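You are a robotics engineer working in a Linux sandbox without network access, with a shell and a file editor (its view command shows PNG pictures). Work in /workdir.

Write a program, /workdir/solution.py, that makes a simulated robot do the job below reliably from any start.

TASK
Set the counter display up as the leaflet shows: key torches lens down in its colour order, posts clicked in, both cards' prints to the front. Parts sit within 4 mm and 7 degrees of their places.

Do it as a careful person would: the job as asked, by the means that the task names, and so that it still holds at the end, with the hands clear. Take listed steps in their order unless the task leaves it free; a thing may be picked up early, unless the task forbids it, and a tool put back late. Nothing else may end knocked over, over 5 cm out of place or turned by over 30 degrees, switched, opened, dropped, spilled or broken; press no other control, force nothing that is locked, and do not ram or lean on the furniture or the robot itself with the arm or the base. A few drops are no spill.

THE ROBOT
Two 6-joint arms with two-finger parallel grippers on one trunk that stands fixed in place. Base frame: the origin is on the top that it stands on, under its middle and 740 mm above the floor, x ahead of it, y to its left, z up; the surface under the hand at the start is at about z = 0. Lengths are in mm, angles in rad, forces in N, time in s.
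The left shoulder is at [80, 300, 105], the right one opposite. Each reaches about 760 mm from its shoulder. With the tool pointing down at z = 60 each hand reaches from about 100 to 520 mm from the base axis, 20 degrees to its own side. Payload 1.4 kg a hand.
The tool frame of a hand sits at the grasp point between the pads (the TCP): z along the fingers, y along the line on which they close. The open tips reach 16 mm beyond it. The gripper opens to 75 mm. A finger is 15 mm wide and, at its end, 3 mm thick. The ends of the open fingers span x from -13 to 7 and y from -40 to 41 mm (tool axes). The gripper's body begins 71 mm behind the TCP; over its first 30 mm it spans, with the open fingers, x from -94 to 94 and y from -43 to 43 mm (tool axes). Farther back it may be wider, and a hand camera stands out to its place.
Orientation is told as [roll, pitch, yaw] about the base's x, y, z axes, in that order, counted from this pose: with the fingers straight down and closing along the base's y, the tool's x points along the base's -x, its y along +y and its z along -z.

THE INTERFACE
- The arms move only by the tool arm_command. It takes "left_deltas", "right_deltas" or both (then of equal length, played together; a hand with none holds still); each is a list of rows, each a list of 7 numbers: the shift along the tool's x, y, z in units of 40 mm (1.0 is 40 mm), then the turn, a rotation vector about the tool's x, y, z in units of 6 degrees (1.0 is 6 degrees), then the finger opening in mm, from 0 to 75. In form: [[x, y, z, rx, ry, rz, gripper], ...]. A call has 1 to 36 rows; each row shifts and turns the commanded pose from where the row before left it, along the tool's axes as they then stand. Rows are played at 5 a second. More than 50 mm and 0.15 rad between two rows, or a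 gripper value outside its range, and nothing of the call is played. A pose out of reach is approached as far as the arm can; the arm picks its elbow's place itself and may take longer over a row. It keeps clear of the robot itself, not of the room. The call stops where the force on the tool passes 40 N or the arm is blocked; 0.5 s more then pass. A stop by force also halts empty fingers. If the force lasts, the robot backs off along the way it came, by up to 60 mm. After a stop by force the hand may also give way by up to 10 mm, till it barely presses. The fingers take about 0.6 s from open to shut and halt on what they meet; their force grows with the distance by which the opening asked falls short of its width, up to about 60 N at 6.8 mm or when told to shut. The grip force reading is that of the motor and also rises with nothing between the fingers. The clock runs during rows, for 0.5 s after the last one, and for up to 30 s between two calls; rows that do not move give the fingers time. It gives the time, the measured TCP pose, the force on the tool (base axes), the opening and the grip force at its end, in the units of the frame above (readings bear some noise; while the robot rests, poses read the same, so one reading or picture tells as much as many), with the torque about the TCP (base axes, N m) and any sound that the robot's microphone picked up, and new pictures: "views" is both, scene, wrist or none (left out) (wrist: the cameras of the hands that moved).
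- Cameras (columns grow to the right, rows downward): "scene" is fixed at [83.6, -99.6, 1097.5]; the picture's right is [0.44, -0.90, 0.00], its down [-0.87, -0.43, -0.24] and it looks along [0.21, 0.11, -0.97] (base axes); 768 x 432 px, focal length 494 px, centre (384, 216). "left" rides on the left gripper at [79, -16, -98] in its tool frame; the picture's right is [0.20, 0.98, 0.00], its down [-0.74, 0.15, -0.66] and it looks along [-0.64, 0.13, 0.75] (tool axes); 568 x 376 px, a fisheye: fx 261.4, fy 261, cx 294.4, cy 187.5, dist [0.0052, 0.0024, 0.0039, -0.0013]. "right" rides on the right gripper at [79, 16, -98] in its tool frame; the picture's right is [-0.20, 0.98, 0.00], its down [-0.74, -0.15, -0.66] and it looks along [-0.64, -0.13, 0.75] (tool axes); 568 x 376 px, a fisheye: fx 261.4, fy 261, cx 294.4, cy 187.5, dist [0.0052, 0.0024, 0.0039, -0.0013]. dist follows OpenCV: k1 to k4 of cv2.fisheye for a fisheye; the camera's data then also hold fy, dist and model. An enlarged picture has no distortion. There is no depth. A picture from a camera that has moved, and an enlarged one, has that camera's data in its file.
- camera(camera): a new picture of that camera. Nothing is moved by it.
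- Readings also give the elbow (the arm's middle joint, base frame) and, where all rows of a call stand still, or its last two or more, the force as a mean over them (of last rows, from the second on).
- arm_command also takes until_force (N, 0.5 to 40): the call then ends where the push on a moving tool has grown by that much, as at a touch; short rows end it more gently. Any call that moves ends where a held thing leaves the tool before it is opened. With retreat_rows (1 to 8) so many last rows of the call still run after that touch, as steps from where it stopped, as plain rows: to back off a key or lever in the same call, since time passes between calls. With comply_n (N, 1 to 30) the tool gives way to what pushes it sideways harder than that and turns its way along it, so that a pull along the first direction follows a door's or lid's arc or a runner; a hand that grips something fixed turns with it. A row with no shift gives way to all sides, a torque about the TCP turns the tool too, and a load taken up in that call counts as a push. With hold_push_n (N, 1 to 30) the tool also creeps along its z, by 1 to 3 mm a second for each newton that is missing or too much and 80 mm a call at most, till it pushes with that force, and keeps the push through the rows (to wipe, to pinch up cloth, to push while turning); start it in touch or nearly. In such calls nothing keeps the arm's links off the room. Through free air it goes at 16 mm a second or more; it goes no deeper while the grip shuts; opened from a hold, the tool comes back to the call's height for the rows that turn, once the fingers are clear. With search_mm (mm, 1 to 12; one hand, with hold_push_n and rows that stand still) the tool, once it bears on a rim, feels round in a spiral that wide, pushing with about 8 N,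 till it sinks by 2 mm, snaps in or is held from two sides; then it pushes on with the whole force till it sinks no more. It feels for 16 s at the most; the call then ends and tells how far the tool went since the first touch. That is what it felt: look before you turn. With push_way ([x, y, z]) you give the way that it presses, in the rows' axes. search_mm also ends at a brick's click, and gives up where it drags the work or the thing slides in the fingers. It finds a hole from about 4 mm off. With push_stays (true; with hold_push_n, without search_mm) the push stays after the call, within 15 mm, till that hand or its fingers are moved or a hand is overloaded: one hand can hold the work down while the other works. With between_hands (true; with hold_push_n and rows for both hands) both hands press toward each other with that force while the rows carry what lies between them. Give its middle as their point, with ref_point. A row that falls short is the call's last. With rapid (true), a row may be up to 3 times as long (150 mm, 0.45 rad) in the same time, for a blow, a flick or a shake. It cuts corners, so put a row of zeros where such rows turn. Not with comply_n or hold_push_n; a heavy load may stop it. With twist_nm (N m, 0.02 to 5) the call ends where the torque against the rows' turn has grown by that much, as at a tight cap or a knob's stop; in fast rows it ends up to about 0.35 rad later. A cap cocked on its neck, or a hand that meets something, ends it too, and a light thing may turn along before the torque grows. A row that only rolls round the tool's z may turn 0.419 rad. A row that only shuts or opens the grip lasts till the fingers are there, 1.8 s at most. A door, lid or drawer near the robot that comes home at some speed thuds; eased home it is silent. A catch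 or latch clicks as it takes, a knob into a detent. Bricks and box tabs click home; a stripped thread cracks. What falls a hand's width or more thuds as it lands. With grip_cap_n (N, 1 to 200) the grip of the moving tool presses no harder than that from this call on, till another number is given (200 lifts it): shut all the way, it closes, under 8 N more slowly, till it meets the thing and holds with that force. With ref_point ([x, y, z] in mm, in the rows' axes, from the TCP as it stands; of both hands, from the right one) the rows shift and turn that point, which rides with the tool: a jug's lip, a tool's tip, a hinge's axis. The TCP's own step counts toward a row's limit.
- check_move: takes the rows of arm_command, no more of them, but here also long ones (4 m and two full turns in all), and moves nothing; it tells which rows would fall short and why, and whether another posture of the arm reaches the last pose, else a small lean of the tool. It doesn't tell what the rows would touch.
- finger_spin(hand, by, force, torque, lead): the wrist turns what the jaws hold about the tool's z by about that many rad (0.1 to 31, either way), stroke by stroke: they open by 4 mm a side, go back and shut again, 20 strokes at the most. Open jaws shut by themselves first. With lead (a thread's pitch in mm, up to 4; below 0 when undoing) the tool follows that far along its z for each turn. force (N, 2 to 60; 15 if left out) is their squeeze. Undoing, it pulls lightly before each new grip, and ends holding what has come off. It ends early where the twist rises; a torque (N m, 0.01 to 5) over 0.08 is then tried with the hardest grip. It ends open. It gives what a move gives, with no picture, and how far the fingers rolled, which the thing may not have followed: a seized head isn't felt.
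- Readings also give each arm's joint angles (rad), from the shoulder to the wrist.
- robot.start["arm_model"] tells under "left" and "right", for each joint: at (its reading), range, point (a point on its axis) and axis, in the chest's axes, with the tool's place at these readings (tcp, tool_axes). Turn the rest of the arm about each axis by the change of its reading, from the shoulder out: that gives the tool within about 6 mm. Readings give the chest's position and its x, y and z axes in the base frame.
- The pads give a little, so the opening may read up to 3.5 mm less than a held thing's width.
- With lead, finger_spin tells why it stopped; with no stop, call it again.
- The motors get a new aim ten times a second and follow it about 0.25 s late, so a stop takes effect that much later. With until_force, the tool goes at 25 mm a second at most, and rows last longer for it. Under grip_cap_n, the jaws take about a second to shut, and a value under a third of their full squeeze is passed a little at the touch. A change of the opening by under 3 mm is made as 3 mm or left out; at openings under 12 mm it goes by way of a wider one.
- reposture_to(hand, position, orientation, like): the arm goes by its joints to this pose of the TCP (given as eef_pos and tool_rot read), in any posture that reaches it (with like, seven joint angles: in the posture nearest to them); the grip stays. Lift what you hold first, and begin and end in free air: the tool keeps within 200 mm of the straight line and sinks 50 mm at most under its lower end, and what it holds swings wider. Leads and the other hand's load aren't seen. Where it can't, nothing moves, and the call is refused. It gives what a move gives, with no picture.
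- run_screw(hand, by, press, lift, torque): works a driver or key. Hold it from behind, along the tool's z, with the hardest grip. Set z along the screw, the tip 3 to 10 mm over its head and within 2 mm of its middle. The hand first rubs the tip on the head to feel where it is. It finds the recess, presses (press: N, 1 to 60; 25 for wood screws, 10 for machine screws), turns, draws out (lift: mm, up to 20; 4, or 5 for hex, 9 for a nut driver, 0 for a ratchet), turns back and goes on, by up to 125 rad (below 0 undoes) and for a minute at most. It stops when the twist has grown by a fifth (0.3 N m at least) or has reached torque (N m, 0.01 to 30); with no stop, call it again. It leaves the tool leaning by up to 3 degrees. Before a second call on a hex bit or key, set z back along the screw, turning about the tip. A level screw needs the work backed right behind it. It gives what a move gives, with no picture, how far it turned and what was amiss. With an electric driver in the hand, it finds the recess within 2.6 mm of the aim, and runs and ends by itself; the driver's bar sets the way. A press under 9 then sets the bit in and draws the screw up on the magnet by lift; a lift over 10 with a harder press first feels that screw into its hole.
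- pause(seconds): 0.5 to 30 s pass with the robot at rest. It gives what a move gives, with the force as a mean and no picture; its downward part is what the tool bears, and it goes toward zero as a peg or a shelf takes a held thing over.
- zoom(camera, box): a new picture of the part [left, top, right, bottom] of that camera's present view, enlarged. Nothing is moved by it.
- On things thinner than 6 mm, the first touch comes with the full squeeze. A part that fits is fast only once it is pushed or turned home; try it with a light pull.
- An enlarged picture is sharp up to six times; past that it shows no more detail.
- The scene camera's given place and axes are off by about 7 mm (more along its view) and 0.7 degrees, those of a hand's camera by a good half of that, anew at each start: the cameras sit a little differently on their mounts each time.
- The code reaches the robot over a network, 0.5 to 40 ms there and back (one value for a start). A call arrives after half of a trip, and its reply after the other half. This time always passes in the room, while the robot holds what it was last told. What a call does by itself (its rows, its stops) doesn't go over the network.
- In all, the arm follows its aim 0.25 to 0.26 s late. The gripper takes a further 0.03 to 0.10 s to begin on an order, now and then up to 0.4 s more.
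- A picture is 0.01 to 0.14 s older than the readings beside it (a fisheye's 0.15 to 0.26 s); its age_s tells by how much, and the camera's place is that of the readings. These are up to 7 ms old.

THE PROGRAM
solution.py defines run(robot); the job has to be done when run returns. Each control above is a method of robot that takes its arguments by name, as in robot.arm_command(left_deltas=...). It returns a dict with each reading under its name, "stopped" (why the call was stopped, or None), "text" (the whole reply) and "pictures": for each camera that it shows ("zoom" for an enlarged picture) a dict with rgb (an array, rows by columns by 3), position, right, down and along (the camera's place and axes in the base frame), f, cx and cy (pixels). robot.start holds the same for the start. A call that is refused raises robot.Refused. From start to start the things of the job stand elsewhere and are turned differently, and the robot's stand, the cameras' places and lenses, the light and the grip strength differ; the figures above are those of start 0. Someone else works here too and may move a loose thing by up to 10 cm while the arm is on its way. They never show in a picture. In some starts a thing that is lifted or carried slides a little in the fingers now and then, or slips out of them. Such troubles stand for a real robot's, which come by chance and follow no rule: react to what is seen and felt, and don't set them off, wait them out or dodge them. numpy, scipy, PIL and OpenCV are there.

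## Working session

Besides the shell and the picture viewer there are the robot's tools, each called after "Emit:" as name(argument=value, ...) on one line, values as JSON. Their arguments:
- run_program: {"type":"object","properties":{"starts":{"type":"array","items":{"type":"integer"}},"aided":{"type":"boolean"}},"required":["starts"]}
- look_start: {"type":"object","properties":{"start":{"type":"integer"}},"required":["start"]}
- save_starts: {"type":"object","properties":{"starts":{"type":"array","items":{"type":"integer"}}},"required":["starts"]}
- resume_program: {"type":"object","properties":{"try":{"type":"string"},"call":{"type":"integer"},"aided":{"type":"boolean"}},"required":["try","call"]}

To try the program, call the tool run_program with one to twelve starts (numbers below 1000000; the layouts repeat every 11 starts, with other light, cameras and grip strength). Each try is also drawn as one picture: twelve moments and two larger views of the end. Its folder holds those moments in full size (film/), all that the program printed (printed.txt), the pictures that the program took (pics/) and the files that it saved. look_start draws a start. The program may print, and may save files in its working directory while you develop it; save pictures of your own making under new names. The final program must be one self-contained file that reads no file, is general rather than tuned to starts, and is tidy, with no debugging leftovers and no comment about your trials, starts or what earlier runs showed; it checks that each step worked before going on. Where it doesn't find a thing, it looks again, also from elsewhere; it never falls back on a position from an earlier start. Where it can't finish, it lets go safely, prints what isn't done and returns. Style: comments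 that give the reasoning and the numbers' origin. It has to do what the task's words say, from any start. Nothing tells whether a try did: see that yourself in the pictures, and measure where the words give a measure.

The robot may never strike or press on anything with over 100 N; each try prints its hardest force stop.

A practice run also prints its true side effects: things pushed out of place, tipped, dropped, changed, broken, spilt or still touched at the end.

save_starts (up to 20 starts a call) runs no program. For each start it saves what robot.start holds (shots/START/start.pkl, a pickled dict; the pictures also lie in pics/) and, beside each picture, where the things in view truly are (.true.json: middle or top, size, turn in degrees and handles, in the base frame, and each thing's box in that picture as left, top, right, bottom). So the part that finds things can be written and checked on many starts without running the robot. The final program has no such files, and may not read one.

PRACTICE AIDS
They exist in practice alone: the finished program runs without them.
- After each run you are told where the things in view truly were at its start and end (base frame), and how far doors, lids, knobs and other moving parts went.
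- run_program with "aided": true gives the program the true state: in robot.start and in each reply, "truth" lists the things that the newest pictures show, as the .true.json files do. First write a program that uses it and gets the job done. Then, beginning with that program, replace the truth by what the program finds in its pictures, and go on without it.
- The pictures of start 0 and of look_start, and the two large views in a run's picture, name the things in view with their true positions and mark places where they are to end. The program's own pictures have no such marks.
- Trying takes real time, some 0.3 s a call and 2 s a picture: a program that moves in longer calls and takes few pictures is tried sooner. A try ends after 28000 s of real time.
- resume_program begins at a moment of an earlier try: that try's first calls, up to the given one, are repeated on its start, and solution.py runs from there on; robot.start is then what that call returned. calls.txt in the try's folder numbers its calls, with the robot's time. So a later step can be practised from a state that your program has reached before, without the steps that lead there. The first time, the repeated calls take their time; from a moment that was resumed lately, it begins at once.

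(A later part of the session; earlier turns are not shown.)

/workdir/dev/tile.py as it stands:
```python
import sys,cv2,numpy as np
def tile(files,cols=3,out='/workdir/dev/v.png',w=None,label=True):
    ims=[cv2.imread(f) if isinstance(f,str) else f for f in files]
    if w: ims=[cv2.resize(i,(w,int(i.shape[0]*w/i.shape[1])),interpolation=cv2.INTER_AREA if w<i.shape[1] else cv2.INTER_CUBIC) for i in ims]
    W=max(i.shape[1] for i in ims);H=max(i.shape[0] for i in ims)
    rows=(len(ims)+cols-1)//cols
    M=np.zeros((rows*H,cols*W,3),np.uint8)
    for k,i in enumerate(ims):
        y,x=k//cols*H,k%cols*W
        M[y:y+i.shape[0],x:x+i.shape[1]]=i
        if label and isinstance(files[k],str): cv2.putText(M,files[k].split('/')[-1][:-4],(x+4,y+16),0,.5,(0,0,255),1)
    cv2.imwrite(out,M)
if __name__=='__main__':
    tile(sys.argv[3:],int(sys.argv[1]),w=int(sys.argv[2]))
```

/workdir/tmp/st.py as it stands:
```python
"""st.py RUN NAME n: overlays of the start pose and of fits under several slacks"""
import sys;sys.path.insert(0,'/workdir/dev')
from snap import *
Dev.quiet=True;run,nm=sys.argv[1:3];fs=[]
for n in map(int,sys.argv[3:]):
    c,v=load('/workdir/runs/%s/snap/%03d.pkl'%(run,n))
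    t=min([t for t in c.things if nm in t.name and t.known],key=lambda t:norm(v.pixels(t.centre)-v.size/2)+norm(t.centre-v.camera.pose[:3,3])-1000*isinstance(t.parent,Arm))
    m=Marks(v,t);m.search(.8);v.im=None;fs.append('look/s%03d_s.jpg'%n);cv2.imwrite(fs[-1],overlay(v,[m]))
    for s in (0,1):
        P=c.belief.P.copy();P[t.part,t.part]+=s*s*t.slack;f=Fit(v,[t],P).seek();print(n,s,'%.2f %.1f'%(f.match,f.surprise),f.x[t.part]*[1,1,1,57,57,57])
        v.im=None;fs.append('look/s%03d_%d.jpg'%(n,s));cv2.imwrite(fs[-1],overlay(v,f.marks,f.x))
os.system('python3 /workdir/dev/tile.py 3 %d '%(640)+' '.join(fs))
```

Emit:
run_program(starts=[132,133,134,135,136,137,138,139,140,141,142], aided=true)

```text
start 132: the program ran to its end; ended at 1121 s after 773 calls; force stops 0; side effects: none; picture: runs/037_start132/film.png
truly, at the start (base frame, mm): display base middle [355.0, -84.0, 15.0], turned 93.0 degrees; low step middle [602.0, -240.0, 12.0], turned 94.0 degrees; key torch middle [373.0, 182.0, 11.0], turned 66.0 degrees; key torch middle [186.0, 28.0, 11.0], turned 61.0 degrees; key torch middle [480.0, 201.0, 11.0], turned 98.0 degrees; key torch middle [259.0, 244.0, 11.0], turned 87.0 degrees; tall step middle [206.0, -347.0, 24.0], turned -81.0 degrees; key torch middle [262.0, 103.0, 11.0], turned 89.0 degrees; key torch middle [394.0, 289.0, 11.0], turned 69.0 degrees; key torch middle [233.0, 332.0, 11.0], turned 88.0 degrees; key torch middle [408.0, 95.0, 11.0], turned 95.0 degrees; post cap middle [479.0, -34.0, 8.0], turned -23.0 degrees; post cap middle [181.0, 134.0, 8.0], turned -72.0 degrees; header card middle [466.0, -356.0, 36.0], turned -82.0 degrees; price card middle [415.0, -363.0, 23.0], turned -82.0 degrees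; display post middle [401.0, -264.0, 84.0], turned -82.0 degrees
truly, at the end (base frame, mm): display base middle [292.0, -94.0, 15.0], turned 14.0 degrees; low step middle [300.0, -121.0, 22.0], turned -166.0 degrees; key torch middle [311.0, -68.0, 74.0], turned 13.0 degrees; key torch middle [277.0, -128.0, 50.0], turned 14.0 degrees; key torch middle [324.0, -116.0, 50.0], turned 13.0 degrees; key torch middle [265.0, -80.0, 74.0], turned 13.0 degrees; tall step middle [288.0, -73.0, 34.0], turned 14.0 degrees; key torch middle [218.0, -91.0, 74.0], turned 13.0 degrees; key torch middle [370.0, -104.0, 50.0], turned 14.0 degrees; key torch middle [230.0, -139.0, 50.0], turned 13.0 degrees; key torch middle [358.0, -56.0, 74.0], turned 12.0 degrees; post cap middle [375.0, -12.0, 165.0], turned 14.0 degrees; post cap middle [181.0, -61.0, 165.0], turned 14.0 degrees; header card middle [278.0, -36.0, 125.0], turned 14.0 degrees; price card middle [309.0, -155.0, 27.0], turned 14.0 degrees; display post middle [375.0, -12.0, 88.0], turned 14.0 degrees
The display is set up.
real 1734 s; misses 0.3/0 0.3/0 0.6/1 0.5/1 0.7/1 0.8/1 0.8/1 0.6/1 0.6/2 0.7/2 0.1/0 0.1/0 0.8/0 0.3/0 0.3/0 0.8/1

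start 133: the program ran to its end; ended at 1260 s after 896 calls; force stops 0; side effects: none; picture: runs/037_start133/film.png
truly, at the start (base frame, mm): display base middle [362.0, -108.0, 15.0], turned 4.0 degrees; low step middle [107.0, -107.0, 12.0], turned -86.0 degrees; key torch middle [478.0, 150.0, 11.0], turned 90.0 degrees; key torch middle [186.0, 78.0, 11.0], turned 93.0 degrees; key torch middle [406.0, 331.0, 11.0], turned 71.0 degrees; key torch middle [195.0, 231.0, 11.0], turned 60.0 degrees; tall step middle [220.0, -460.0, 24.0], turned -103.0 degrees; key torch middle [290.0, 183.0, 11.0], turned 69.0 degrees; key torch middle [414.0, 254.0, 11.0], turned 75.0 degrees; key torch middle [299.0, 342.0, 11.0], turned 35.0 degrees; key torch middle [485.0, 37.0, 11.0], turned 107.0 degrees; post cap middle [480.0, 284.0, 8.0], turned 47.0 degrees; post cap middle [311.0, 57.0, 8.0], turned -121.0 degrees; header card middle [586.0, -257.0, 36.0], turned -92.0 degrees; price card middle [534.0, -256.0, 23.0], turned -92.0 degrees; display post middle [537.0, -156.0, 84.0], turned -92.0 degrees
truly, at the end (base frame, mm): display base middle [337.0, -144.0, 15.0], turned 0.0 degrees; low step middle [337.0, -172.0, 22.0], turned 0.0 degrees; key torch middle [361.0, -122.0, 74.0], turned 0.0 degrees; key torch middle [313.0, -172.0, 50.0], turned 0.0 degrees; key torch middle [362.0, -172.0, 50.0], turned -1.0 degrees; key torch middle [313.0, -123.0, 74.0], turned -1.0 degrees; tall step middle [337.0, -122.0, 34.0], turned 0.0 degrees; key torch middle [265.0, -123.0, 74.0], turned 0.0 degrees; key torch middle [409.0, -171.0, 50.0], turned -1.0 degrees; key torch middle [265.0, -173.0, 50.0], turned -1.0 degrees; key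 torch middle [409.0, -122.0, 74.0], turned 0.0 degrees; post cap middle [436.0, -84.0, 165.0], turned -180.0 degrees; post cap middle [236.0, -86.0, 165.0], turned -180.0 degrees; header card middle [337.0, -85.0, 125.0], turned 0.0 degrees; price card middle [338.0, -207.0, 27.0], turned 0.0 degrees; display post middle [236.0, -86.0, 88.0], turned 0.0 degrees
The display is set up.
real 1851 s; misses 0.5/0 0.6/0 0.9/1 0.9/1 0.7/1 0.9/1 0.7/1 0.6/2 0.7/1 0.7/1 0.0/0 0.2/0 0.5/0 0.2/0 0.3/0 0.7/0

start 134: the program ran to its end; ended at 1253 s after 879 calls; force stops 0; side effects: none; picture: runs/037_start134/film.png
truly, at the start (base frame, mm): display base middle [269.0, -273.0, 15.0], turned -12.0 degrees; low step middle [99.0, -493.0, 12.0], turned -46.0 degrees; key torch middle [418.0, -14.0, 11.0], turned 77.0 degrees; key torch middle [280.0, -130.0, 11.0], turned 101.0 degrees; key torch middle [384.0, 110.0, 11.0], turned 71.0 degrees; key torch middle [254.0, 39.0, 11.0], turned 77.0 degrees; tall step middle [432.0, -525.0, 24.0], turned -66.0 degrees; key torch middle [157.0, -66.0, 11.0], turned 98.0 degrees; key torch middle [407.0, 47.0, 11.0], turned 81.0 degrees; key torch middle [206.0, 118.0, 11.0], turned 95.0 degrees; key torch middle [385.0, -117.0, 11.0], turned 108.0 degrees; post cap middle [301.0, 196.0, 8.0], turned 16.0 degrees; post cap middle [452.0, 111.0, 8.0], turned 66.0 degrees; header card middle [581.0, -475.0, 36.0], turned -93.0 degrees; price card middle [529.0, -472.0, 23.0], turned -93.0 degrees; display post middle [534.0, -372.0, 84.0], turned -93.0 degrees
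truly, at the end (base frame, mm): display base middle [338.0, -273.0, 15.0], turned -6.0 degrees; low step middle [335.0, -302.0, 22.0], turned 175.0 degrees; key torch middle [365.0, -254.0, 74.0], turned -7.0 degrees; key torch middle [312.0, -300.0, 50.0], turned -7.0 degrees; key torch middle [359.0, -304.0, 50.0], turned -6.0 degrees; key torch middle [317.0, -249.0, 74.0], turned -7.0 degrees; tall step middle [341.0, -252.0, 34.0], turned -6.0 degrees; key torch middle [269.0, -244.0, 74.0], turned -5.0 degrees; key torch middle [407.0, -308.0, 50.0], turned -5.0 degrees; key torch middle [263.0, -295.0, 50.0], turned -6.0 degrees; key torch middle [412.0, -259.0, 74.0], turned -9.0 degrees; post cap middle [443.0, -224.0, 165.0], turned -6.0 degrees; post cap middle [244.0, -205.0, 165.0], turned -6.0 degrees; header card middle [343.0, -214.0, 125.0], turned -6.0 degrees; price card middle [332.0, -336.0, 27.0], turned -6.0 degrees; display post middle [244.0, -205.0, 88.0], turned -6.0 degrees
The display is set up.
real 1784 s; misses 0.2/0 0.8/0 0.6/2 0.5/1 0.5/1 0.7/2 0.4/1 0.8/1 0.4/1 0.6/3 0.0/0 0.1/0 0.6/0 0.3/0 0.6/0 1.0/0

start 135: the program ran to its end; ended at 1180 s after 805 calls; force stops 0; side effects: none; picture: runs/037_start135/film.png
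truly, at the start (base frame, mm): display base middle [278.0, -273.0, 15.0], turned -54.0 degrees; low step middle [569.0, -508.0, 12.0], turned 91.0 degrees; key torch middle [384.0, -24.0, 11.0], turned 74.0 degrees; key torch middle [284.0, -87.0, 11.0], turned 84.0 degrees; key torch middle [469.0, 136.0, 11.0], turned 32.0 degrees; key torch middle [164.0, 26.0, 11.0], turned 69.0 degrees; tall step middle [171.0, -471.0, 24.0], turned -178.0 degrees; key torch middle [283.0, 18.0, 11.0], turned 61.0 degrees; key torch middle [469.0, -29.0, 11.0], turned 89.0 degrees; key torch middle [335.0, 132.0, 11.0], turned 47.0 degrees; key torch middle [406.0, -95.0, 11.0], turned 84.0 degrees; post cap middle [100.0, -105.0, 8.0], turned 120.0 degrees; post cap middle [483.0, -137.0, 8.0], turned -82.0 degrees; header card middle [463.0, -568.0, 36.0], turned -94.0 degrees; price card middle [411.0, -564.0, 23.0], turned -94.0 degrees; display post middle [418.0, -465.0, 84.0], turned -94.0 degrees
truly, at the end (base frame, mm): display base middle [331.0, -274.0, 15.0], turned -18.0 degrees; low step middle [322.0, -302.0, 22.0], turned 162.0 degrees; key torch middle [361.0, -262.0, 74.0], turned -18.0 degrees; key torch middle [299.0, -295.0, 50.0], turned -20.0 degrees; key torch middle [346.0, -310.0, 50.0], turned -19.0 degrees; key torch middle [391.0, -325.0, 50.0], turned -18.0 degrees; tall step middle [338.0, -254.0, 34.0], turned 162.0 degrees; key torch middle [269.0, -233.0, 74.0], turned -18.0 degrees; key torch middle [316.0, -247.0, 74.0], turned -19.0 degrees; key torch middle [254.0, -281.0, 50.0], turned -19.0 degrees; key torch middle [406.0, -277.0, 74.0], turned -21.0 degrees; post cap middle [254.0, -187.0, 165.0], turned 162.0 degrees; post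 cap middle [444.0, -248.0, 165.0], turned 162.0 degrees; header card middle [349.0, -217.0, 125.0], turned -18.0 degrees; price card middle [312.0, -333.0, 27.0], turned -18.0 degrees; display post middle [254.0, -187.0, 88.0], turned -19.0 degrees
The display is set up.
real 1722 s; misses 1.2/1 0.5/0 0.6/2 0.6/1 0.6/1 0.4/2 0.9/1 0.4/1 0.5/2 0.8/2 0.1/0 0.1/0 0.4/0 0.3/0 0.2/0 0.6/0

start 136: the program ran to its end; ended at 1327 s after 891 calls; force stops 0; side effects: none; picture: runs/037_start136/film.png
truly, at the start (base frame, mm): display base middle [182.0, 107.0, 15.0], turned 83.0 degrees; low step middle [261.0, -107.0, 12.0], turned -20.0 degrees; key torch middle [406.0, 386.0, 11.0], turned 75.0 degrees; key torch middle [382.0, 200.0, 11.0], turned 82.0 degrees; key torch middle [401.0, 516.0, 11.0], turned 63.0 degrees; key torch middle [194.0, 345.0, 11.0], turned 71.0 degrees; tall step middle [398.0, 60.0, 24.0], turned -158.0 degrees; key torch middle [287.0, 396.0, 11.0], turned 92.0 degrees; key torch middle [385.0, 448.0, 11.0], turned 81.0 degrees; key torch middle [206.0, 487.0, 11.0], turned 75.0 degrees; key torch middle [403.0, 316.0, 11.0], turned 59.0 degrees; post cap middle [572.0, 38.0, 8.0], turned 120.0 degrees; post cap middle [233.0, 570.0, 8.0], turned 64.0 degrees; header card middle [489.0, -168.0, 36.0], turned -90.0 degrees; price card middle [437.0, -169.0, 23.0], turned -90.0 degrees; display post middle [437.0, -69.0, 84.0], turned -90.0 degrees
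truly, at the end (base frame, mm): display base middle [247.0, -6.0, 15.0], turned -97.0 degrees; low step middle [218.0, -2.0, 22.0], turned -97.0 degrees; key torch middle [264.0, -33.0, 74.0], turned -98.0 degrees; key torch middle [259.0, -80.0, 74.0], turned -98.0 degrees; key torch middle [215.0, -25.0, 50.0], turned -98.0 degrees; key torch middle [270.0, 15.0, 74.0], turned -98.0 degrees; tall step middle [267.0, -9.0, 34.0], turned 83.0 degrees; key torch middle [277.0, 63.0, 74.0], turned -98.0 degrees; key torch middle [209.0, -74.0, 50.0], turned -97.0 degrees; key torch middle [227.0, 70.0, 50.0], turned -98.0 degrees; key torch middle [221.0, 23.0, 50.0], turned -98.0 degrees; post cap middle [318.0, 86.0, 165.0], turned 83.0 degrees; post cap middle [293.0, -113.0, 165.0], turned -97.0 degrees; header card middle [305.0, -13.0, 125.0], turned -97.0 degrees; price card middle [184.0, 2.0, 27.0], turned -97.0 degrees; display post middle [317.0, 86.0, 88.0], turned -97.0 degrees
The display is set up.
real 1957 s; misses 0.6/0 0.3/0 1.1/1 0.9/1 0.4/1 0.6/1 0.7/2 0.5/1 0.8/0 0.7/2 0.1/0 0.1/0 0.6/1 0.5/0 0.3/0 0.4/1

start 137: the program ran to its end; ended at 1504 s after 988 calls; force stops 0; side effects: none; picture: runs/037_start137/film.png
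truly, at the start (base frame, mm): display base middle [261.0, -278.0, 15.0], turned -126.0 degrees; low step middle [145.0, -503.0, 12.0], turned -33.0 degrees; key torch middle [413.0, -17.0, 11.0], turned 75.0 degrees; key torch middle [303.0, -100.0, 11.0], turned 79.0 degrees; key torch middle [411.0, 154.0, 11.0], turned 48.0 degrees; key torch middle [285.0, 48.0, 11.0], turned 81.0 degrees; tall step middle [347.0, -541.0, 24.0], turned -97.0 degrees; key torch middle [291.0, -27.0, 11.0], turned 76.0 degrees; key torch middle [372.0, 81.0, 11.0], turned 79.0 degrees; key torch middle [187.0, 67.0, 11.0], turned 61.0 degrees; key torch middle [399.0, -101.0, 11.0], turned 74.0 degrees; post cap middle [440.0, -253.0, 8.0], turned -86.0 degrees; post cap middle [122.0, -89.0, 8.0], turned 95.0 degrees; header card middle [534.0, -541.0, 36.0], turned -61.0 degrees; price card middle [488.0, -566.0, 23.0], turned -61.0 degrees; display post middle [440.0, -478.0, 84.0], turned -61.0 degrees
truly, at the end (base frame, mm): display base middle [320.0, -297.0, 15.0], turned -157.0 degrees; low step middle [309.0, -271.0, 22.0], turned 23.0 degrees; key torch middle [306.0, -325.0, 74.0], turned -158.0 degrees; key torch middle [262.0, -344.0, 74.0], turned -159.0 degrees; key torch middle [287.0, -281.0, 50.0], turned -158.0 degrees; key torch middle [351.0, -307.0, 74.0], turned -159.0 degrees; tall step middle [328.0, -316.0, 34.0], turned 23.0 degrees; key torch middle [395.0, -289.0, 74.0], turned -159.0 degrees; key torch middle [242.0, -299.0, 50.0], turned -158.0 degrees; key torch middle [375.0, -244.0, 50.0], turned -159.0 degrees; key torch middle [331.0, -262.0, 50.0], turned -158.0 degrees; post cap middle [435.0, -313.0, 165.0], turned -157.0 degrees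; post cap middle [250.0, -390.0, 165.0], turned 21.0 degrees; header card middle [343.0, -351.0, 125.0], turned -157.0 degrees; price card middle [296.0, -239.0, 27.0], turned -157.0 degrees; display post middle [435.0, -313.0, 88.0], turned 23.0 degrees
The display is set up.
real 2021 s; misses 0.2/0 0.7/0 0.6/1 0.6/2 0.4/1 0.6/1 0.5/0 0.7/1 0.7/1 0.7/1 0.1/0 0.1/2 0.7/1 0.4/0 0.7/1 0.8/0

start 138: the program ran to its end; ended at 1342 s after 934 calls; force stops 0; side effects: none; picture: runs/037_start138/film.png
truly, at the start (base frame, mm): display base middle [358.0, -270.0, 15.0], turned 164.0 degrees; low step middle [138.0, -498.0, 12.0], turned 130.0 degrees; key torch middle [369.0, -13.0, 11.0], turned 83.0 degrees; key torch middle [281.0, -110.0, 11.0], turned 71.0 degrees; key torch middle [408.0, 148.0, 11.0], turned 96.0 degrees; key torch middle [225.0, 41.0, 11.0], turned 81.0 degrees; tall step middle [349.0, -521.0, 24.0], turned 68.0 degrees; key torch middle [264.0, -33.0, 11.0], turned 84.0 degrees; key torch middle [468.0, 13.0, 11.0], turned 98.0 degrees; key torch middle [337.0, 68.0, 11.0], turned 74.0 degrees; key torch middle [385.0, -118.0, 11.0], turned 102.0 degrees; post cap middle [129.0, -225.0, 8.0], turned 156.0 degrees; post cap middle [383.0, 246.0, 8.0], turned 77.0 degrees; header card middle [539.0, -538.0, 36.0], turned -103.0 degrees; price card middle [489.0, -526.0, 23.0], turned -103.0 degrees; display post middle [512.0, -429.0, 84.0], turned -103.0 degrees
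truly, at the end (base frame, mm): display base middle [359.0, -288.0, 15.0], turned -168.0 degrees; low step middle [353.0, -259.0, 22.0], turned -169.0 degrees; key torch middle [340.0, -313.0, 74.0], turned -170.0 degrees; key torch middle [294.0, -323.0, 74.0], turned -169.0 degrees; key torch middle [329.0, -263.0, 50.0], turned -170.0 degrees; key torch middle [283.0, -273.0, 50.0], turned -169.0 degrees; tall step middle [364.0, -308.0, 34.0], turned -168.0 degrees; key torch middle [435.0, -294.0, 74.0], turned -169.0 degrees; key torch middle [387.0, -303.0, 74.0], turned -168.0 degrees; key torch middle [423.0, -245.0, 50.0], turned -169.0 degrees; key torch middle [376.0, -254.0, 50.0], turned -169.0 degrees; post cap middle [469.0, -326.0, 165.0], turned -168.0 degrees; post cap middle [273.0, -366.0, 165.0], turned 12.0 degrees; header card middle [371.0, -346.0, 125.0], turned -168.0 degrees; price card middle [347.0, -226.0, 27.0], turned -168.0 degrees; display post middle [469.0, -325.0, 88.0], turned -168.0 degrees
The display is set up.
real 1831 s; misses 0.8/0 0.4/0 0.4/1 0.3/1 0.3/1 0.4/1 0.8/0 0.5/2 0.9/1 0.6/1 0.3/0 0.3/0 0.4/0 0.4/0 0.4/0 0.6/0

start 139: the program ran to its end; ended at 1261 s after 919 calls; force stops 0; side effects: none; picture: runs/037_start139/film.png
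truly, at the start (base frame, mm): display base middle [270.0, -238.0, 15.0], turned -92.0 degrees; low step middle [29.0, -484.0, 12.0], turned -54.0 degrees; key torch middle [421.0, -8.0, 11.0], turned 89.0 degrees; key torch middle [123.0, -103.0, 11.0], turned 96.0 degrees; key torch middle [422.0, 186.0, 11.0], turned 89.0 degrees; key torch middle [127.0, 22.0, 11.0], turned 112.0 degrees; tall step middle [275.0, -489.0, 24.0], turned -68.0 degrees; key torch middle [240.0, 1.0, 11.0], turned 89.0 degrees; key torch middle [328.0, 139.0, 11.0], turned 46.0 degrees; key torch middle [165.0, 196.0, 11.0], turned 96.0 degrees; key torch middle [327.0, -55.0, 11.0], turned 54.0 degrees; post cap middle [437.0, 74.0, 8.0], turned 68.0 degrees; post cap middle [451.0, -163.0, 8.0], turned 35.0 degrees; header card middle [480.0, -438.0, 36.0], turned -116.0 degrees; price card middle [434.0, -415.0, 23.0], turned -116.0 degrees; display post middle [478.0, -325.0, 84.0], turned -116.0 degrees
truly, at the end (base frame, mm): display base middle [299.0, -265.0, 15.0], turned -25.0 degrees; low step middle [287.0, -292.0, 22.0], turned -25.0 degrees; key torch middle [330.0, -257.0, 74.0], turned -26.0 degrees; key torch middle [264.0, -282.0, 50.0], turned -26.0 degrees; key torch middle [309.0, -302.0, 50.0], turned -27.0 degrees; key torch middle [286.0, -237.0, 74.0], turned -26.0 degrees; tall step middle [308.0, -246.0, 34.0], turned -25.0 degrees; key torch middle [242.0, -217.0, 74.0], turned -26.0 degrees; key torch middle [352.0, -323.0, 50.0], turned -26.0 degrees; key torch middle [221.0, -261.0, 50.0], turned -27.0 degrees; key torch middle [374.0, -277.0, 74.0], turned -26.0 degrees; post cap middle [414.0, -253.0, 165.0], turned -25.0 degrees; post cap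 middle [232.0, -169.0, 165.0], turned 155.0 degrees; header card middle [324.0, -211.0, 125.0], turned -25.0 degrees; price card middle [272.0, -322.0, 27.0], turned -25.0 degrees; display post middle [233.0, -169.0, 88.0], turned -25.0 degrees
The display is set up.
real 1881 s; misses 0.4/0 0.6/0 0.7/1 0.5/1 0.9/1 0.9/1 0.4/1 0.9/2 0.4/1 0.7/1 0.1/0 0.1/0 0.7/0 0.3/0 0.4/0 0.7/0

start 140: the program ran to its end; ended at 1295 s after 830 calls; force stops 0; side effects: none; picture: runs/037_start140/film.png
truly, at the start (base frame, mm): display base middle [288.0, -79.0, 15.0], turned 169.0 degrees; low step middle [171.0, -371.0, 12.0], turned -87.0 degrees; key torch middle [361.0, 180.0, 11.0], turned 81.0 degrees; key torch middle [122.0, 70.0, 11.0], turned 46.0 degrees; key torch middle [324.0, 327.0, 11.0], turned 65.0 degrees; key torch middle [163.0, 242.0, 11.0], turned 75.0 degrees; tall step middle [244.0, -401.0, 24.0], turned 88.0 degrees; key torch middle [229.0, 96.0, 11.0], turned 97.0 degrees; key torch middle [443.0, 155.0, 11.0], turned 82.0 degrees; key torch middle [226.0, 346.0, 11.0], turned 59.0 degrees; key torch middle [318.0, 58.0, 11.0], turned 95.0 degrees; post cap middle [384.0, 255.0, 8.0], turned 169.0 degrees; post cap middle [426.0, 62.0, 8.0], turned 149.0 degrees; header card middle [421.0, -400.0, 36.0], turned -114.0 degrees; price card middle [373.0, -379.0, 23.0], turned -114.0 degrees; display post middle [414.0, -287.0, 84.0], turned -114.0 degrees
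truly, at the end (base frame, mm): display base middle [355.0, -154.0, 15.0], turned -129.0 degrees; low step middle [332.0, -135.0, 22.0], turned 51.0 degrees; key torch middle [356.0, -185.0, 74.0], turned -130.0 degrees; key torch middle [348.0, -117.0, 50.0], turned -129.0 degrees; key torch middle [317.0, -154.0, 50.0], turned -129.0 degrees; key torch middle [287.0, -192.0, 50.0], turned -130.0 degrees; tall step middle [371.0, -167.0, 34.0], turned -129.0 degrees; key torch middle [416.0, -110.0, 74.0], turned -130.0 degrees; key torch middle [385.0, -148.0, 74.0], turned -128.0 degrees; key torch middle [377.0, -78.0, 50.0], turned -129.0 degrees; key torch middle [326.0, -222.0, 74.0], turned -129.0 degrees; post cap middle [338.0, -269.0, 165.0], turned 51.0 degrees; post cap middle [463.0, -113.0, 165.0], turned 51.0 degrees; header card middle [401.0, -191.0, 125.0], turned -129.0 degrees; price card middle [306.0, -114.0, 27.0], turned -129.0 degrees; display post middle [463.0, -113.0, 88.0], turned -129.0 degrees
The display is set up.
real 1879 s; misses 0.3/1 0.6/0 0.7/1 0.5/3 0.6/2 0.2/1 0.6/1 1.0/0 0.8/1 0.8/1 0.2/0 0.1/0 0.3/0 0.4/0 0.4/0 0.9/0

start 141: the program ran to its end; ended at 1194 s after 873 calls; force stops 0; side effects: none; picture: runs/037_start141/film.png
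truly, at the start (base frame, mm): display base middle [385.0, 217.0, 15.0], turned -85.0 degrees; low step middle [140.0, 146.0, 12.0], turned -152.0 degrees; key torch middle [380.0, 482.0, 11.0], turned 66.0 degrees; key torch middle [240.0, 392.0, 11.0], turned 104.0 degrees; key torch middle [409.0, 624.0, 11.0], turned 107.0 degrees; key torch middle [277.0, 543.0, 11.0], turned 80.0 degrees; tall step middle [239.0, -143.0, 24.0], turned -40.0 degrees; key torch middle [238.0, 472.0, 11.0], turned 96.0 degrees; key torch middle [380.0, 548.0, 11.0], turned 79.0 degrees; key torch middle [309.0, 652.0, 11.0], turned 91.0 degrees; key torch middle [363.0, 409.0, 11.0], turned 86.0 degrees; post cap middle [209.0, 313.0, 8.0], turned 92.0 degrees; post cap middle [220.0, 607.0, 8.0], turned 128.0 degrees; header card middle [521.0, -47.0, 36.0], turned -70.0 degrees; price card middle [472.0, -65.0, 23.0], turned -70.0 degrees; display post middle [437.0, 29.0, 84.0], turned -70.0 degrees
truly, at the end (base frame, mm): display base middle [234.0, -61.0, 15.0], turned -98.0 degrees; low step middle [204.0, -58.0, 22.0], turned 83.0 degrees; key torch middle [252.0, -88.0, 74.0], turned -99.0 degrees; key torch middle [245.0, -136.0, 74.0], turned -99.0 degrees; key torch middle [201.0, -82.0, 50.0], turned -99.0 degrees; key torch middle [258.0, -40.0, 74.0], turned -100.0 degrees; tall step middle [255.0, -65.0, 34.0], turned 82.0 degrees; key torch middle [264.0, 7.0, 74.0], turned -99.0 degrees; key torch middle [196.0, -129.0, 50.0], turned -98.0 degrees; key torch middle [213.0, 13.0, 50.0], turned -98.0 degrees; key torch middle [207.0, -35.0, 50.0], turned -98.0 degrees; post cap middle [305.0, 30.0, 165.0], turned -98.0 degrees; post cap middle [279.0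, -168.0, 165.0], turned 82.0 degrees; header card middle [292.0, -69.0, 125.0], turned -98.0 degrees; price card middle [171.0, -53.0, 27.0], turned -98.0 degrees; display post middle [305.0, 30.0, 88.0], turned -98.0 degrees
The display is set up.
real 1768 s; misses 0.7/0 0.6/0 0.8/1 0.4/3 0.8/1 0.8/1 0.9/1 0.6/2 0.8/1 0.8/0 0.1/0 0.0/0 0.5/0 0.4/0 0.2/0 0.8/0

start 142: the program ran to its end; ended at 1187 s after 810 calls; force stops 0; side effects: none; picture: runs/037_start142/film.png
truly, at the start (base frame, mm): display base middle [340.0, -273.0, 15.0], turned 27.0 degrees; low step middle [80.0, -477.0, 12.0], turned 159.0 degrees; key torch middle [389.0, -13.0, 11.0], turned 79.0 degrees; key torch middle [265.0, -100.0, 11.0], turned 69.0 degrees; key torch middle [413.0, 156.0, 11.0], turned 100.0 degrees; key torch middle [287.0, 39.0, 11.0], turned 77.0 degrees; tall step middle [355.0, -537.0, 24.0], turned -116.0 degrees; key torch middle [269.0, -25.0, 11.0], turned 73.0 degrees; key torch middle [447.0, 64.0, 11.0], turned 77.0 degrees; key torch middle [280.0, 107.0, 11.0], turned 77.0 degrees; key torch middle [401.0, -106.0, 11.0], turned 89.0 degrees; post cap middle [151.0, 85.0, 8.0], turned 50.0 degrees; post cap middle [153.0, -76.0, 8.0], turned 133.0 degrees; header card middle [610.0, -525.0, 36.0], turned -109.0 degrees; price card middle [561.0, -508.0, 23.0], turned -109.0 degrees; display post middle [529.0, -603.0, 84.0], turned -109.0 degrees
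truly, at the end (base frame, mm): display base middle [385.0, -296.0, 15.0], turned -22.0 degrees; low step middle [375.0, -322.0, 22.0], turned -22.0 degrees; key torch middle [415.0, -286.0, 74.0], turned -23.0 degrees; key torch middle [352.0, -313.0, 50.0], turned -23.0 degrees; key torch middle [397.0, -331.0, 50.0], turned -23.0 degrees; key torch middle [371.0, -268.0, 74.0], turned -23.0 degrees; tall step middle [393.0, -276.0, 34.0], turned -22.0 degrees; key torch middle [326.0, -250.0, 74.0], turned -23.0 degrees; key torch middle [442.0, -349.0, 50.0], turned -24.0 degrees; key torch middle [308.0, -295.0, 50.0], turned -24.0 degrees; key torch middle [460.0, -304.0, 74.0], turned -23.0 degrees; post cap middle [500.0, -279.0, 165.0], turned -22.0 degrees; post cap middle [315.0, -204.0, 165.0], turned -22.0 degrees; header card middle [407.0, -241.0, 125.0], turned -22.0 degrees; price card middle [362.0, -355.0, 27.0], turned -22.0 degrees; display post middle [314.0, -204.0, 88.0], turned -22.0 degrees
The display is set up.
real 1693 s; misses 0.7/1 0.2/0 0.4/1 0.3/1 0.9/1 0.7/1 0.5/2 0.6/1 0.6/1 0.7/1 0.0/0 0.1/0 0.8/0 0.2/0 0.6/0 1.0/0
```

```bash
cd /workdir; cp -r src keep/src_w14b; ls runs | tail -3; for d in runs/037_*; do echo "== $d"; grep -h "SAY\|lower False\|>> " $d/log.txt | grep -v "heard: snap" | cut -c1-200; done
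```

```text
037_start140
037_start141
037_start142
== runs/037_start132
== runs/037_start133
[114 c261 526s] < lower False
[229 c602 1105s] < lower False
== runs/037_start134
[189 c522 942s]   >> arm_command stopped in row 9 (left hand): the held thing left the tool; the commanded pose is now the measured one ['stopped in row 9 (left hand): the held thing left the tool; th
[189 c522 942s] SAY the purple torch has left the left hand; trying again
[273 c787 1592s] < lower False
== runs/037_start135
[161 c396 775s]   >> arm_command stopped in row 19 (left hand): the held thing left the tool; the commanded pose is now the measured one ['stopped in row 19 (left hand): the held thing left the tool; 
[161 c396 775s] SAY the yellow torch has left the left hand; trying again
== runs/037_start136
== runs/037_start137
[156 c378 714s]   >> arm_command stopped in row 1 (left hand): the held thing left the tool; the commanded pose is now the measured one ['stopped in row 1 (left hand): the held thing left the tool; th
[156 c378 714s] SAY the red torch has left the left hand; trying again
[183 c465 855s]   >> arm_command stopped in row 14 (right hand): the held thing left the tool; the commanded pose is now the measured one ['stopped in row 14 (right hand): the held thing left the tool
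[183 c465 855s] SAY the yellow torch has left the right hand; trying again
[201 c514 935s] < lower False
[229 c607 1122s]   >> arm_command stopped in row 16 (right hand): the held thing left the tool; the commanded pose is now the measured one ['stopped in row 16 (right hand): the held thing left the too
[229 c607 1122s] SAY the purple torch has left the right hand; trying again
[234 c615 1164s] SAY no free way for the left arm; trying again
[241 c641 1216s]   >> arm_command None ['left hand out of reach, approached as far as the arm can: row 12 (row 12: the arm would meet the other arm; short by 12.0 mm and 0.052 rad)']
[241 c641 1216s] SAY the left arm stopped short: out of reach; trying again
[241 c642 1217s]   >> arm_command None ['left hand out of reach, approached as far as the arm can: row 1 (row 1: the arm would meet the other arm; short by 4.0 mm and 0.017 rad)']
[241 c642 1217s] SAY the left arm stopped short: out of reach; trying again
[241 c643 1217s]   >> arm_command None ['left hand out of reach, approached as far as the arm can: row 1 (row 1: the arm would meet the other arm; short by 4.0 mm and 0.017 rad)']
[241 c643 1217s] SAY the left arm stopped short: out of reach; trying again
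[289 c773 1482s] SAY no way to move the rack; trying again
[289 c773 1508s] SAY no way to move the rack; trying again
[289 c773 1541s] SAY no way to move the rack; trying again
== runs/037_start138
[145 c372 651s]   >> arm_command stopped in row 4 (left hand): the held thing left the tool; the commanded pose is now the measured one ['stopped in row 4 (left hand): the held thing left the tool; th
[145 c372 651s] SAY the red torch has left the left hand; trying again
[188 c496 840s]   >> arm_command stopped in row 4 (left hand): the held thing left the tool; the commanded pose is now the measured one ['stopped in row 4 (left hand): the held thing left the tool; th
[188 c496 840s] SAY the green torch has left the left hand; trying again
[299 c846 1680s] < lower False
== runs/037_start139
[80 c144 316s]   >> arm_command stopped in row 6 (right hand): the held thing left the tool; the commanded pose is now the measured one ['stopped in row 6 (right hand): the held thing left the tool; t
[80 c144 316s] SAY the tall step has left the right hand; trying again
[89 c155 339s] SAY what was taken for the tall step does not show in a second view; trying again
[93 c159 345s] SAY what was taken for the tall step does not show in a second view; trying again
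[99 c168 366s] SAY what was taken for the tall step does not show in a second view; trying again
[108 c178 384s] SAY what was taken for the tall step does not show in a second view; trying again
[112 c182 388s] SAY what was taken for the tall step does not show in a second view; trying again
[123 c194 415s] SAY what was taken for the tall step does not show in a second view; trying again
[312 c799 1708s] < lower False
== runs/037_start140
[195 c500 1061s]   >> arm_command None ["left hand out of reach, approached as far as the arm can: row 2 (row 2: the arm would meet the robot's body; short by 10.0 mm and 0.0 rad)"]
[196 c504 1065s] SAY the left arm stopped short: out of reach; trying again
[274 c744 1722s] SAY the cap is not where it was; trying again
== runs/037_start141
[76 c126 318s]   >> arm_command stopped in row 7 (left hand): the held thing left the tool; the commanded pose is now the measured one ['stopped in row 7 (left hand): the held thing left the tool; the
[76 c126 318s] SAY the low step has left the left hand; trying again
[249 c653 1125s]   >> arm_command None ['left hand out of reach, approached as far as the arm can: row 7 (row 7: the arm would meet the other arm; short by 4.0 mm and 0.017 rad)']
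[249 c653 1125s] SAY the left arm stopped short: out of reach; trying again
[249 c654 1126s]   >> arm_command None ['left hand out of reach, approached as far as the arm can: row 1 (row 1: the arm would meet the other arm; short by 11.0 mm and 0.07 rad)']
[249 c654 1126s] SAY the left arm stopped short: out of reach; trying again
== runs/037_start142
```

```bash
cd /workdir; cat > tmp/lg.sh <<'E'
#!/bin/bash
# usage: lg.sh RUN_startK from to [grep -v pattern]
awk -F'[][]' -v a=$2 -v b=$3 '{split($2,v," "); if (v[1]>=a && v[1]<=b) print}' /workdir/runs/$1/log.txt | grep -v "${4:-glide}" | cut -c1-${5:-180}
E
chmod +x tmp/lg.sh; tmp/lg.sh 037_start139 80 130 | head -70; echo; tmp/lg.sh 037_start137 229 243 | head -60
```

```text
[80 c143 314s]   fit right tall step match 0.89 surprise 4 n 320 moved 2.3/0.3
[80 c143 314s] STATE 143
[80 c143 314s] PLAN tall step right set in cost 0.0 at (269 -482 26 | 1 -1 112) 
[80 c143 314s] > set_in right
[80 c144 316s]   >> arm_command stopped in row 6 (right hand): the held thing left the tool; the commanded pose is now the measured one ['stopped in row 6 (right hand): the held th
[80 c144 316s] < set_in TROUBLE the tall step has left the right hand
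[80 c144 316s] SAY the tall step has left the right hand; trying again
[80 c144 316s] > lose tall step
[82 c148 326s]   rec scene tall step [ 270. -461.   24.] False  doubt
[84 c150 331s]   rec scene tall step [ 271. -462.   24.] False  doubt
[87 c153 336s]   rec scene tall step [ 270. -461.   24.] True match 0.79 colour 0.86 (267 -455 47 | 180 -0 113)
[89 c155 339s] > look_over
[89 c155 339s] < look_over TROUBLE no free place to look from
[89 c155 339s] SAY what was taken for the tall step does not show in a second view; trying again
[91 c157 343s]   rec scene tall step [ 270. -461.   24.] True match 0.77 colour 0.86 (267 -455 47 | 180 -0 113)
[93 c159 345s] > look_over
[93 c159 345s] < look_over TROUBLE no free place to look from
[93 c159 345s] SAY what was taken for the tall step does not show in a second view; trying again
[95 c161 350s]   rec scene tall step [ 271. -461.   24.] True match 0.73 colour 0.91 (269 -461 47 | 180 0 112)
[97 c163 353s] > look_over
[98 c166 362s]   fit left tall step match 0.29 surprise 5 n 170 moved 8.3/1.1
[98 c166 362s]   fit left tall step match 0.32 surprise 2 n 173 moved 8.8/1.2
[98 c166 363s]   fit left tall step match 0.34 surprise 2 n 166 moved 15.3/5.8
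[98 c166 363s]   UNSEEN tall step
[99 c168 365s]   fit left tall step match 0.30 surprise 3 n 156 moved 7.3/1.0
[99 c168 365s]   fit left tall step match 0.40 surprise 5 n 147 moved 12.7/3.0
[99 c168 366s]   fit left tall step match 0.32 surprise 5 n 155 moved 24.4/2.9
[99 c168 366s]   UNSEEN tall step
[99 c168 366s] < look_over TROUBLE no free place to look from
[99 c168 366s] SAY what was taken for the tall step does not show in a second view; trying again
[101 c171 374s]   rec scene tall step [ 271. -461.   24.] False  doubt
[103 c173 377s]   rec scene tall step [ 271. -462.   24.] False  doubt
[106 c176 382s]   rec scene tall step [ 270. -461.   24.] True match 0.73 colour 0.86 (267 -455 47 | 180 0 113)
[108 c178 384s] > look_over
[108 c178 384s] < look_over TROUBLE no free place to look from
[108 c178 384s] SAY what was taken for the tall step does not show in a second view; trying again
[110 c180 386s]   rec scene tall step [ 270. -461.   24.] True match 0.81 colour 0.85 (267 -455 47 | 180 -0 113)
[112 c182 388s] > look_over
[112 c182 388s] < look_over TROUBLE no free place to look from
[112 c182 388s] SAY what was taken for the tall step does not show in a second view; trying again
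[114 c184 391s]   rec scene tall step [ 270. -460.   24.] False  doubt
[116 c186 394s]   rec scene tall step [ 271. -462.   24.] False  doubt
[119 c189 398s]   rec scene tall step [ 270. -461.   24.] False  doubt
[121 c191 400s]   rec scene tall step [ 271. -462.   24.] True match 0.70 colour 0.91 (269 -461 47 | 180 0 112)
[122 c192 401s] > look_over
[123 c194 414s]   fit left tall step match 0.28 surprise 4 n 160 moved 8.4/1.0
[123 c194 414s]   fit left tall step match 0.39 surprise 7 n 160 moved 14.8/4.7
[123 c194 414s]   fit left tall step match 0.36 surprise 1 n 157 moved 14.4/3.8
[123 c194 415s]   UNSEEN tall step
[123 c194 415s] < look_over TROUBLE no free place to look from
[123 c194 415s] SAY what was taken for the tall step does not show in a second view; trying again
[124 c196 452s]   fit left base+ match 0.86 surprise 1 n 620 moved 3.5/0.3
[125 c197 454s]   fit left rack++++ match 0.91 surprise 2 n 1554 moved 1.0/0.2
[127 c199 457s]   rec left tall step [ 278. -478.   20.] True match 0.91 colour 0.89 (275 -470 0 | 0 0 112)
[127 c199 457s] > look_over
[128 c201 460s]   fit right tall step match 0.93 surprise 1 n 350 moved 0.8/0.4
[128 c201 460s] PLAN tall step right take cost 7.0 at (275 -470 0 | -0 0 113) (5 0 29 | 180 24 0)
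[128 c201 460s] > take right tall step
[128 c201 460s] > grip right tall step
[129 c203 463s]   fit right tall step match 0.94 surprise 0 n 364 moved 1.0/0.2
[130 c205 464s]   fit right tall step match 0.93 surprise 0 n 303 moved 0.4/0.0

[229 c605 1114s]   fit right purple torch match 0.94 surprise 2 n 311 moved 2.0/0.8
[229 c605 1114s] STATE 605
[229 c605 1115s] PLAN purple torch right set in cost 0.0 at (313 125 162 | -12 -73 77) 
[229 c605 1115s] > set_in right
[229 c605 1115s] > park left
[229 c607 1122s]   >> arm_command stopped in row 16 (right hand): the held thing left the tool; the commanded pose is now the measured one ['stopped in row 16 (right hand): the hel
[229 c607 1122s] < set_in TROUBLE the purple torch has left the right hand
[229 c607 1122s] SAY the purple torch has left the right hand; trying again
[229 c607 1122s] > lose purple torch
[231 c611 1133s]   rec scene purple torch [ 326. -109.   11.] True match 0.97 colour 0.87 (343 -83 13 | 101 75 -26)
[233 c613 1136s] > look_over
[234 c615 1140s]   fit right purple torch match 0.94 surprise 1 n 251 moved 1.6/0.2
[234 c615 1144s] PLAN purple torch left take cost 7.1 at (343 -83 13 | 101 75 -25) (-7 2 3 | 0 66 -15)
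[234 c615 1144s] > take left purple torch
[234 c615 1144s] > grip left purple torch
[234 c615 1164s] < grip TROUBLE no free way for the left arm
[234 c615 1164s] < take TROUBLE no free way for the left arm
[234 c615 1164s] SAY no free way for the left arm; trying again
[234 c615 1169s] PLAN purple torch right take cost 8.2 at (343 -83 13 | 101 75 -25) (-8 2 10 | 165 -90 0)
[234 c615 1169s] > take right purple torch
[234 c615 1169s] > grip right purple torch
[235 c617 1178s]   fit right purple torch match 0.96 surprise 3 n 251 moved 2.2/0.4
[236 c620 1181s]   fit right purple torch match 0.96 surprise 0 n 261 moved 0.6/0.1
[237 c626 1186s]   fit right purple torch match 0.93 surprise 8 n 242 moved 2.8/1.9
[237 c626 1186s] STATE 626
[237 c626 1186s] PLAN purple torch right hand over cost 7.7 at (343 -83 40 | 94 75 -32) 
[237 c626 1186s] > hand_over right
[238 c628 1192s]   fit right purple torch match 0.95 surprise 2 n 239 moved 0.9/0.2
[238 c628 1192s] > grip left purple torch
[239 c630 1198s]   fit left purple torch match 0.91 surprise 3 n 274 moved 1.3/1.2
[240 c632 1201s]   fit left purple torch match 0.94 surprise 0 n 317 moved 0.3/0.2
[240 c635 1205s] > let_go right
[241 c639 1211s]   fit left purple torch match 0.95 surprise 1 n 333 moved 1.1/0.5
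[241 c639 1211s] STATE 639
[241 c639 1211s] PLAN purple torch left set in cost 0.8 at (256 -14 80 | -35 50 125) 
[241 c639 1211s] > set_in left
[241 c639 1211s] > park right
[241 c641 1216s]   >> arm_command None ['left hand out of reach, approached as far as the arm can: row 12 (row 12: the arm would meet the other arm; short by 12.0 mm and 0.052 rad)
[241 c641 1216s] < set_in TROUBLE the left arm stopped short: out of reach
[241 c641 1216s] SAY the left arm stopped short: out of reach; trying again
[241 c641 1216s] PLAN purple torch left set in cost 0.5 at (248 -268 83 | 0 6 -164) 
[241 c641 1216s] > set_in left
[241 c642 1217s]   >> arm_command None ['left hand out of reach, approached as far as the arm can: row 1 (row 1: the arm would meet the other arm; short by 4.0 mm and 0.017 rad)']
[241 c642 1217s] < set_in TROUBLE the left arm stopped short: out of reach
[241 c642 1217s] SAY the left arm stopped short: out of reach; trying again
[241 c642 1217s] PLAN purple torch left set in cost 0.1 at (248 -270 83 | 0 6 -164) 
[241 c642 1217s] > set_in left
[241 c643 1217s]   >> arm_command None ['left hand out of reach, approached as far as the arm can: row 1 (row 1: the arm would meet the other arm; short by 4.0 mm and 0.017 rad)']
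[241 c643 1217s] < set_in TROUBLE the left arm stopped short: out of reach
[241 c643 1217s] SAY the left arm stopped short: out of reach; trying again
[241 c643 1217s] > put_all_down
[241 c643 1221s] > lay_down left
[242 c645 1225s]   fit left purple torch match 0.94 surprise 0 n 312 moved 0.3/0.1
[242 c648 1228s] > let_go left
[243 c652 1233s]   fit left purple torch match 0.95 surprise 0 n 290 moved 0.7/0.2
[243 c652 1233s] STATE 652
[243 c652 1233s] > lose purple torch
```

```bash
cd /workdir; tmp/lg.sh 037_start141 247 250 xxx | head -40; echo; tmp/lg.sh 037_start140 193 199 xxx | head -50
```

```text
[247 c641 1104s]   fit right rack+ match 0.82 surprise 5 n 539 moved 2.6/0.3
[247 c641 1105s]   fit right rack+ match 0.86 surprise 3 n 542 moved 2.8/0.3
[247 c641 1106s]   fit right post match 0.71 surprise 0 n 272 moved 0.0/0.0
[247 c641 1106s]   fit right post match 0.95 surprise 3 n 274 moved 0.5/1.7
[247 c642 1107s]     glide right (422 27 148 | -180 37 -159) miss [-0.3 -1.  -0.8] 0.2 F [0.2, 0.8, 0.9] open 34.3
[247 c643 1107s]     glide right (422 27 148 | -180 37 -159) miss [-0.7 -0.6 -0.4] 0.1 F [-1.5, -0.8, 0.7] open 34.3
[247 c644 1107s]     glide right (422 27 148 | -180 37 -159) miss [-0.7 -0.6 -0.4] 0.1 F [-0.4, -0.6, -1.1] open 34.3
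[247 c645 1108s]     glide right (422 27 148 | -180 37 -159) miss [-0.7 -0.6 -0.4] 0.1 F [-0.2, -1.7, 0.2] open 34.3
[247 c647 1111s]     glide right (423 27 183 | -180 37 -160) miss [-0.  -0.8 -3.3] 0.5 F [-4.7, -3.7, -4.5] open 17.5
[248 c648 1112s]   fit right post match 0.96 surprise 1 n 233 moved 1.3/0.5
[248 c648 1112s] STATE 648
[248 c648 1113s] PLAN post right set in cost 2.1 at (432 28 39 | 1 -1 -70) 
[248 c648 1113s] > set_in right
[249 c650 1119s]   fit right post match 0.96 surprise 0 n 240 moved 0.4/0.1
[249 c651 1121s]     glide right (292 29 182 | 180 36 172) miss [ 2.4 -0.2 -0. ] 0.4 F [2.0, 7.0, 3.0] open 17.5
[249 c652 1121s]     glide right (292 29 182 | 180 36 172) miss [-0.2  0.3  0.4] 0.1 F [2.3, 5.4, 4.0] open 17.5
[249 c652 1121s] > second_eye right
[249 c653 1125s]   >> arm_command None ['left hand out of reach, approached as far as the arm can: row 7 (row 7: the arm would meet the other arm; short by 4.0 mm and 0.017 rad)']
[249 c653 1125s] < second_eye TROUBLE the left arm stopped short: out of reach
[249 c653 1125s] < set_in TROUBLE the left arm stopped short: out of reach
[249 c653 1125s] SAY the left arm stopped short: out of reach; trying again
[249 c653 1126s] PLAN post right set in cost 8.3 at (299 28 40 | -0 -0 -98) 
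[249 c653 1126s] > set_in right
[249 c653 1126s] > park left
[249 c654 1126s]   >> arm_command None ['left hand out of reach, approached as far as the arm can: row 1 (row 1: the arm would meet the other arm; short by 11.0 mm and 0.07 rad)']
[249 c654 1126s] < park TROUBLE the left arm stopped short: out of reach
[249 c654 1126s] < set_in TROUBLE the left arm stopped short: out of reach
[249 c654 1126s] SAY the left arm stopped short: out of reach; trying again
[249 c654 1127s] PLAN post right set in cost 9.2 at (299 28 40 | -0 -0 -98) 
[249 c654 1127s] > set_in right
[249 c654 1127s] > park left
[250 c657 1133s]   fit right post match 0.97 surprise 0 n 238 moved 0.4/0.0
[250 c658 1134s]     glide right (292 29 182 | 180 36 172) miss [ 1.6 -0.6 -1.6] 0.4 F [1.4, 3.4, 1.9] open 17.5
[250 c658 1134s] > second_eye right
[250 c659 1139s] > lower right
[250 c660 1140s]     glide right (292 29 178 | 180 36 172) miss [ 1.3  0.1 -0.7] 0.5 F [0.8, 1.4, 0.4] open 17.5

[193 c494 1009s]   fit right base+ match 0.97 surprise 1 n 452 moved 0.2/0.2
[193 c494 1009s]   fit right green torch match 0.96 surprise 4 n 313 moved 1.0/0.9
[193 c494 1009s] STATE 494
[193 c494 1009s] DONE green torch miss 0.7 1.3 vs truth [-7.3 -1.7 -0.4]
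[193 c494 1047s] PLAN purple torch left take cost 19.8 at (127 244 13 | 101 -75 75) (12 4 31 | 90 0 -75)
[193 c494 1047s] > take left purple torch
[193 c494 1047s] > grip left purple torch
[193 c494 1047s] > park right
[194 c497 1058s]   fit left purple torch match 0.88 surprise 1 n 239 moved 1.2/0.2
[194 c498 1059s]     glide left (159 233 48 | -177 -0 86) miss [-0.3 -0.5  0.4] 0.2 F [1.6, -0.3, 1.6] open 70.4
[195 c499 1060s]   fit left purple torch match 0.96 surprise 0 n 278 moved 0.5/0.1
[195 c500 1061s]   >> arm_command None ["left hand out of reach, approached as far as the arm can: row 2 (row 2: the arm would meet the robot's body; short by 10.0 mm and 0.0 rad)"
[195 c502 1062s]     glide left (159 221 80 | -177 0 86) miss [ 0.1  2.3 -2.8] 0.4 F [-0.6, 1.3, -2.5] open 70.4
[195 c502 1062s] > look_over
[196 c504 1065s]   fit left purple torch match 0.95 surprise 1 n 272 moved 1.4/0.2
[196 c504 1065s] < grip TROUBLE the left arm stopped short: out of reach
[196 c504 1065s] < take TROUBLE the left arm stopped short: out of reach
[196 c504 1065s] SAY the left arm stopped short: out of reach; trying again
[196 c504 1095s] PLAN purple torch left take cost 21.0 at (127 245 13 | 101 -75 75) (10 3 48 | 180 60 15)
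[196 c504 1095s] > take left purple torch
[196 c504 1095s] > grip left purple torch
[197 c506 1103s]   fit left purple torch match 0.95 surprise 1 n 232 moved 1.7/0.3
[197 c507 1103s]     glide left (195 240 36 | 180 -33 176) miss [ 1.1 -0.3  0.3] 0.2 F [4.4, 0.1, -0.1] open 51.2
[198 c508 1105s]   fit left purple torch match 0.96 surprise 1 n 260 moved 0.7/0.1
[198 c509 1106s]     glide left (175 241 21 | 180 -33 176) miss [ 1.3  0.4 -0. ] 0.2 F [1.2, -1.1, 0.4] open 51.2
[198 c510 1106s]     glide left (175 241 21 | 180 -33 176) miss [-0.2  0.7 -0.2] 0.2 F [1.3, 0.2, 0.0] open 51.2
[198 c512 1108s]     glide left (174 241 51 | -180 -33 176) miss [ 0.3  0.1 -1.3] 0.2 F [0.6, -0.9, -2.4] open 34.4
[199 c513 1110s]   fit left purple torch match 0.91 surprise 1 n 228 moved 0.6/0.4
[199 c513 1110s] STATE 513
[199 c513 1128s] PLAN purple torch left lay down cost 12.0 at (126 245 41 | 101 -74 76) 
[199 c513 1128s] > lay_down left
```

```bash
cd /workdir; cat dev/st.py; grep -h "would meet" runs/0[23]*/log.txt | sed 's/.*row [0-9]*: //; s/;.*//' | sort | uniq -c; grep -l "would meet the other" runs/0[23]*/log.txt; sed -n 640,644p runs/037_start137/calls.txt | cut -c1-300
```

```text
"""load a saved state of a practice run"""
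import sys,os;sys.path.insert(0,'/workdir/dev')
import libh as L
from libh import *
from fake import Fake
def state(run,name):
    d='/workdir/runs/%s'%run
    return L.restore(Fake(d+'/start.pkl',L),'%s/state/%s.pkl'%(d,name))
      7 the arm would meet the other arm
      3 the arm would meet the robot's body
runs/032_start72/log.txt
runs/037_start137/log.txt
runs/037_start141/log.txt
640 977.8 s arm_command
641 980.7 s arm_command
642 981.6 s arm_command
643 982.4 s arm_command
644 985.5 s arm_command
```

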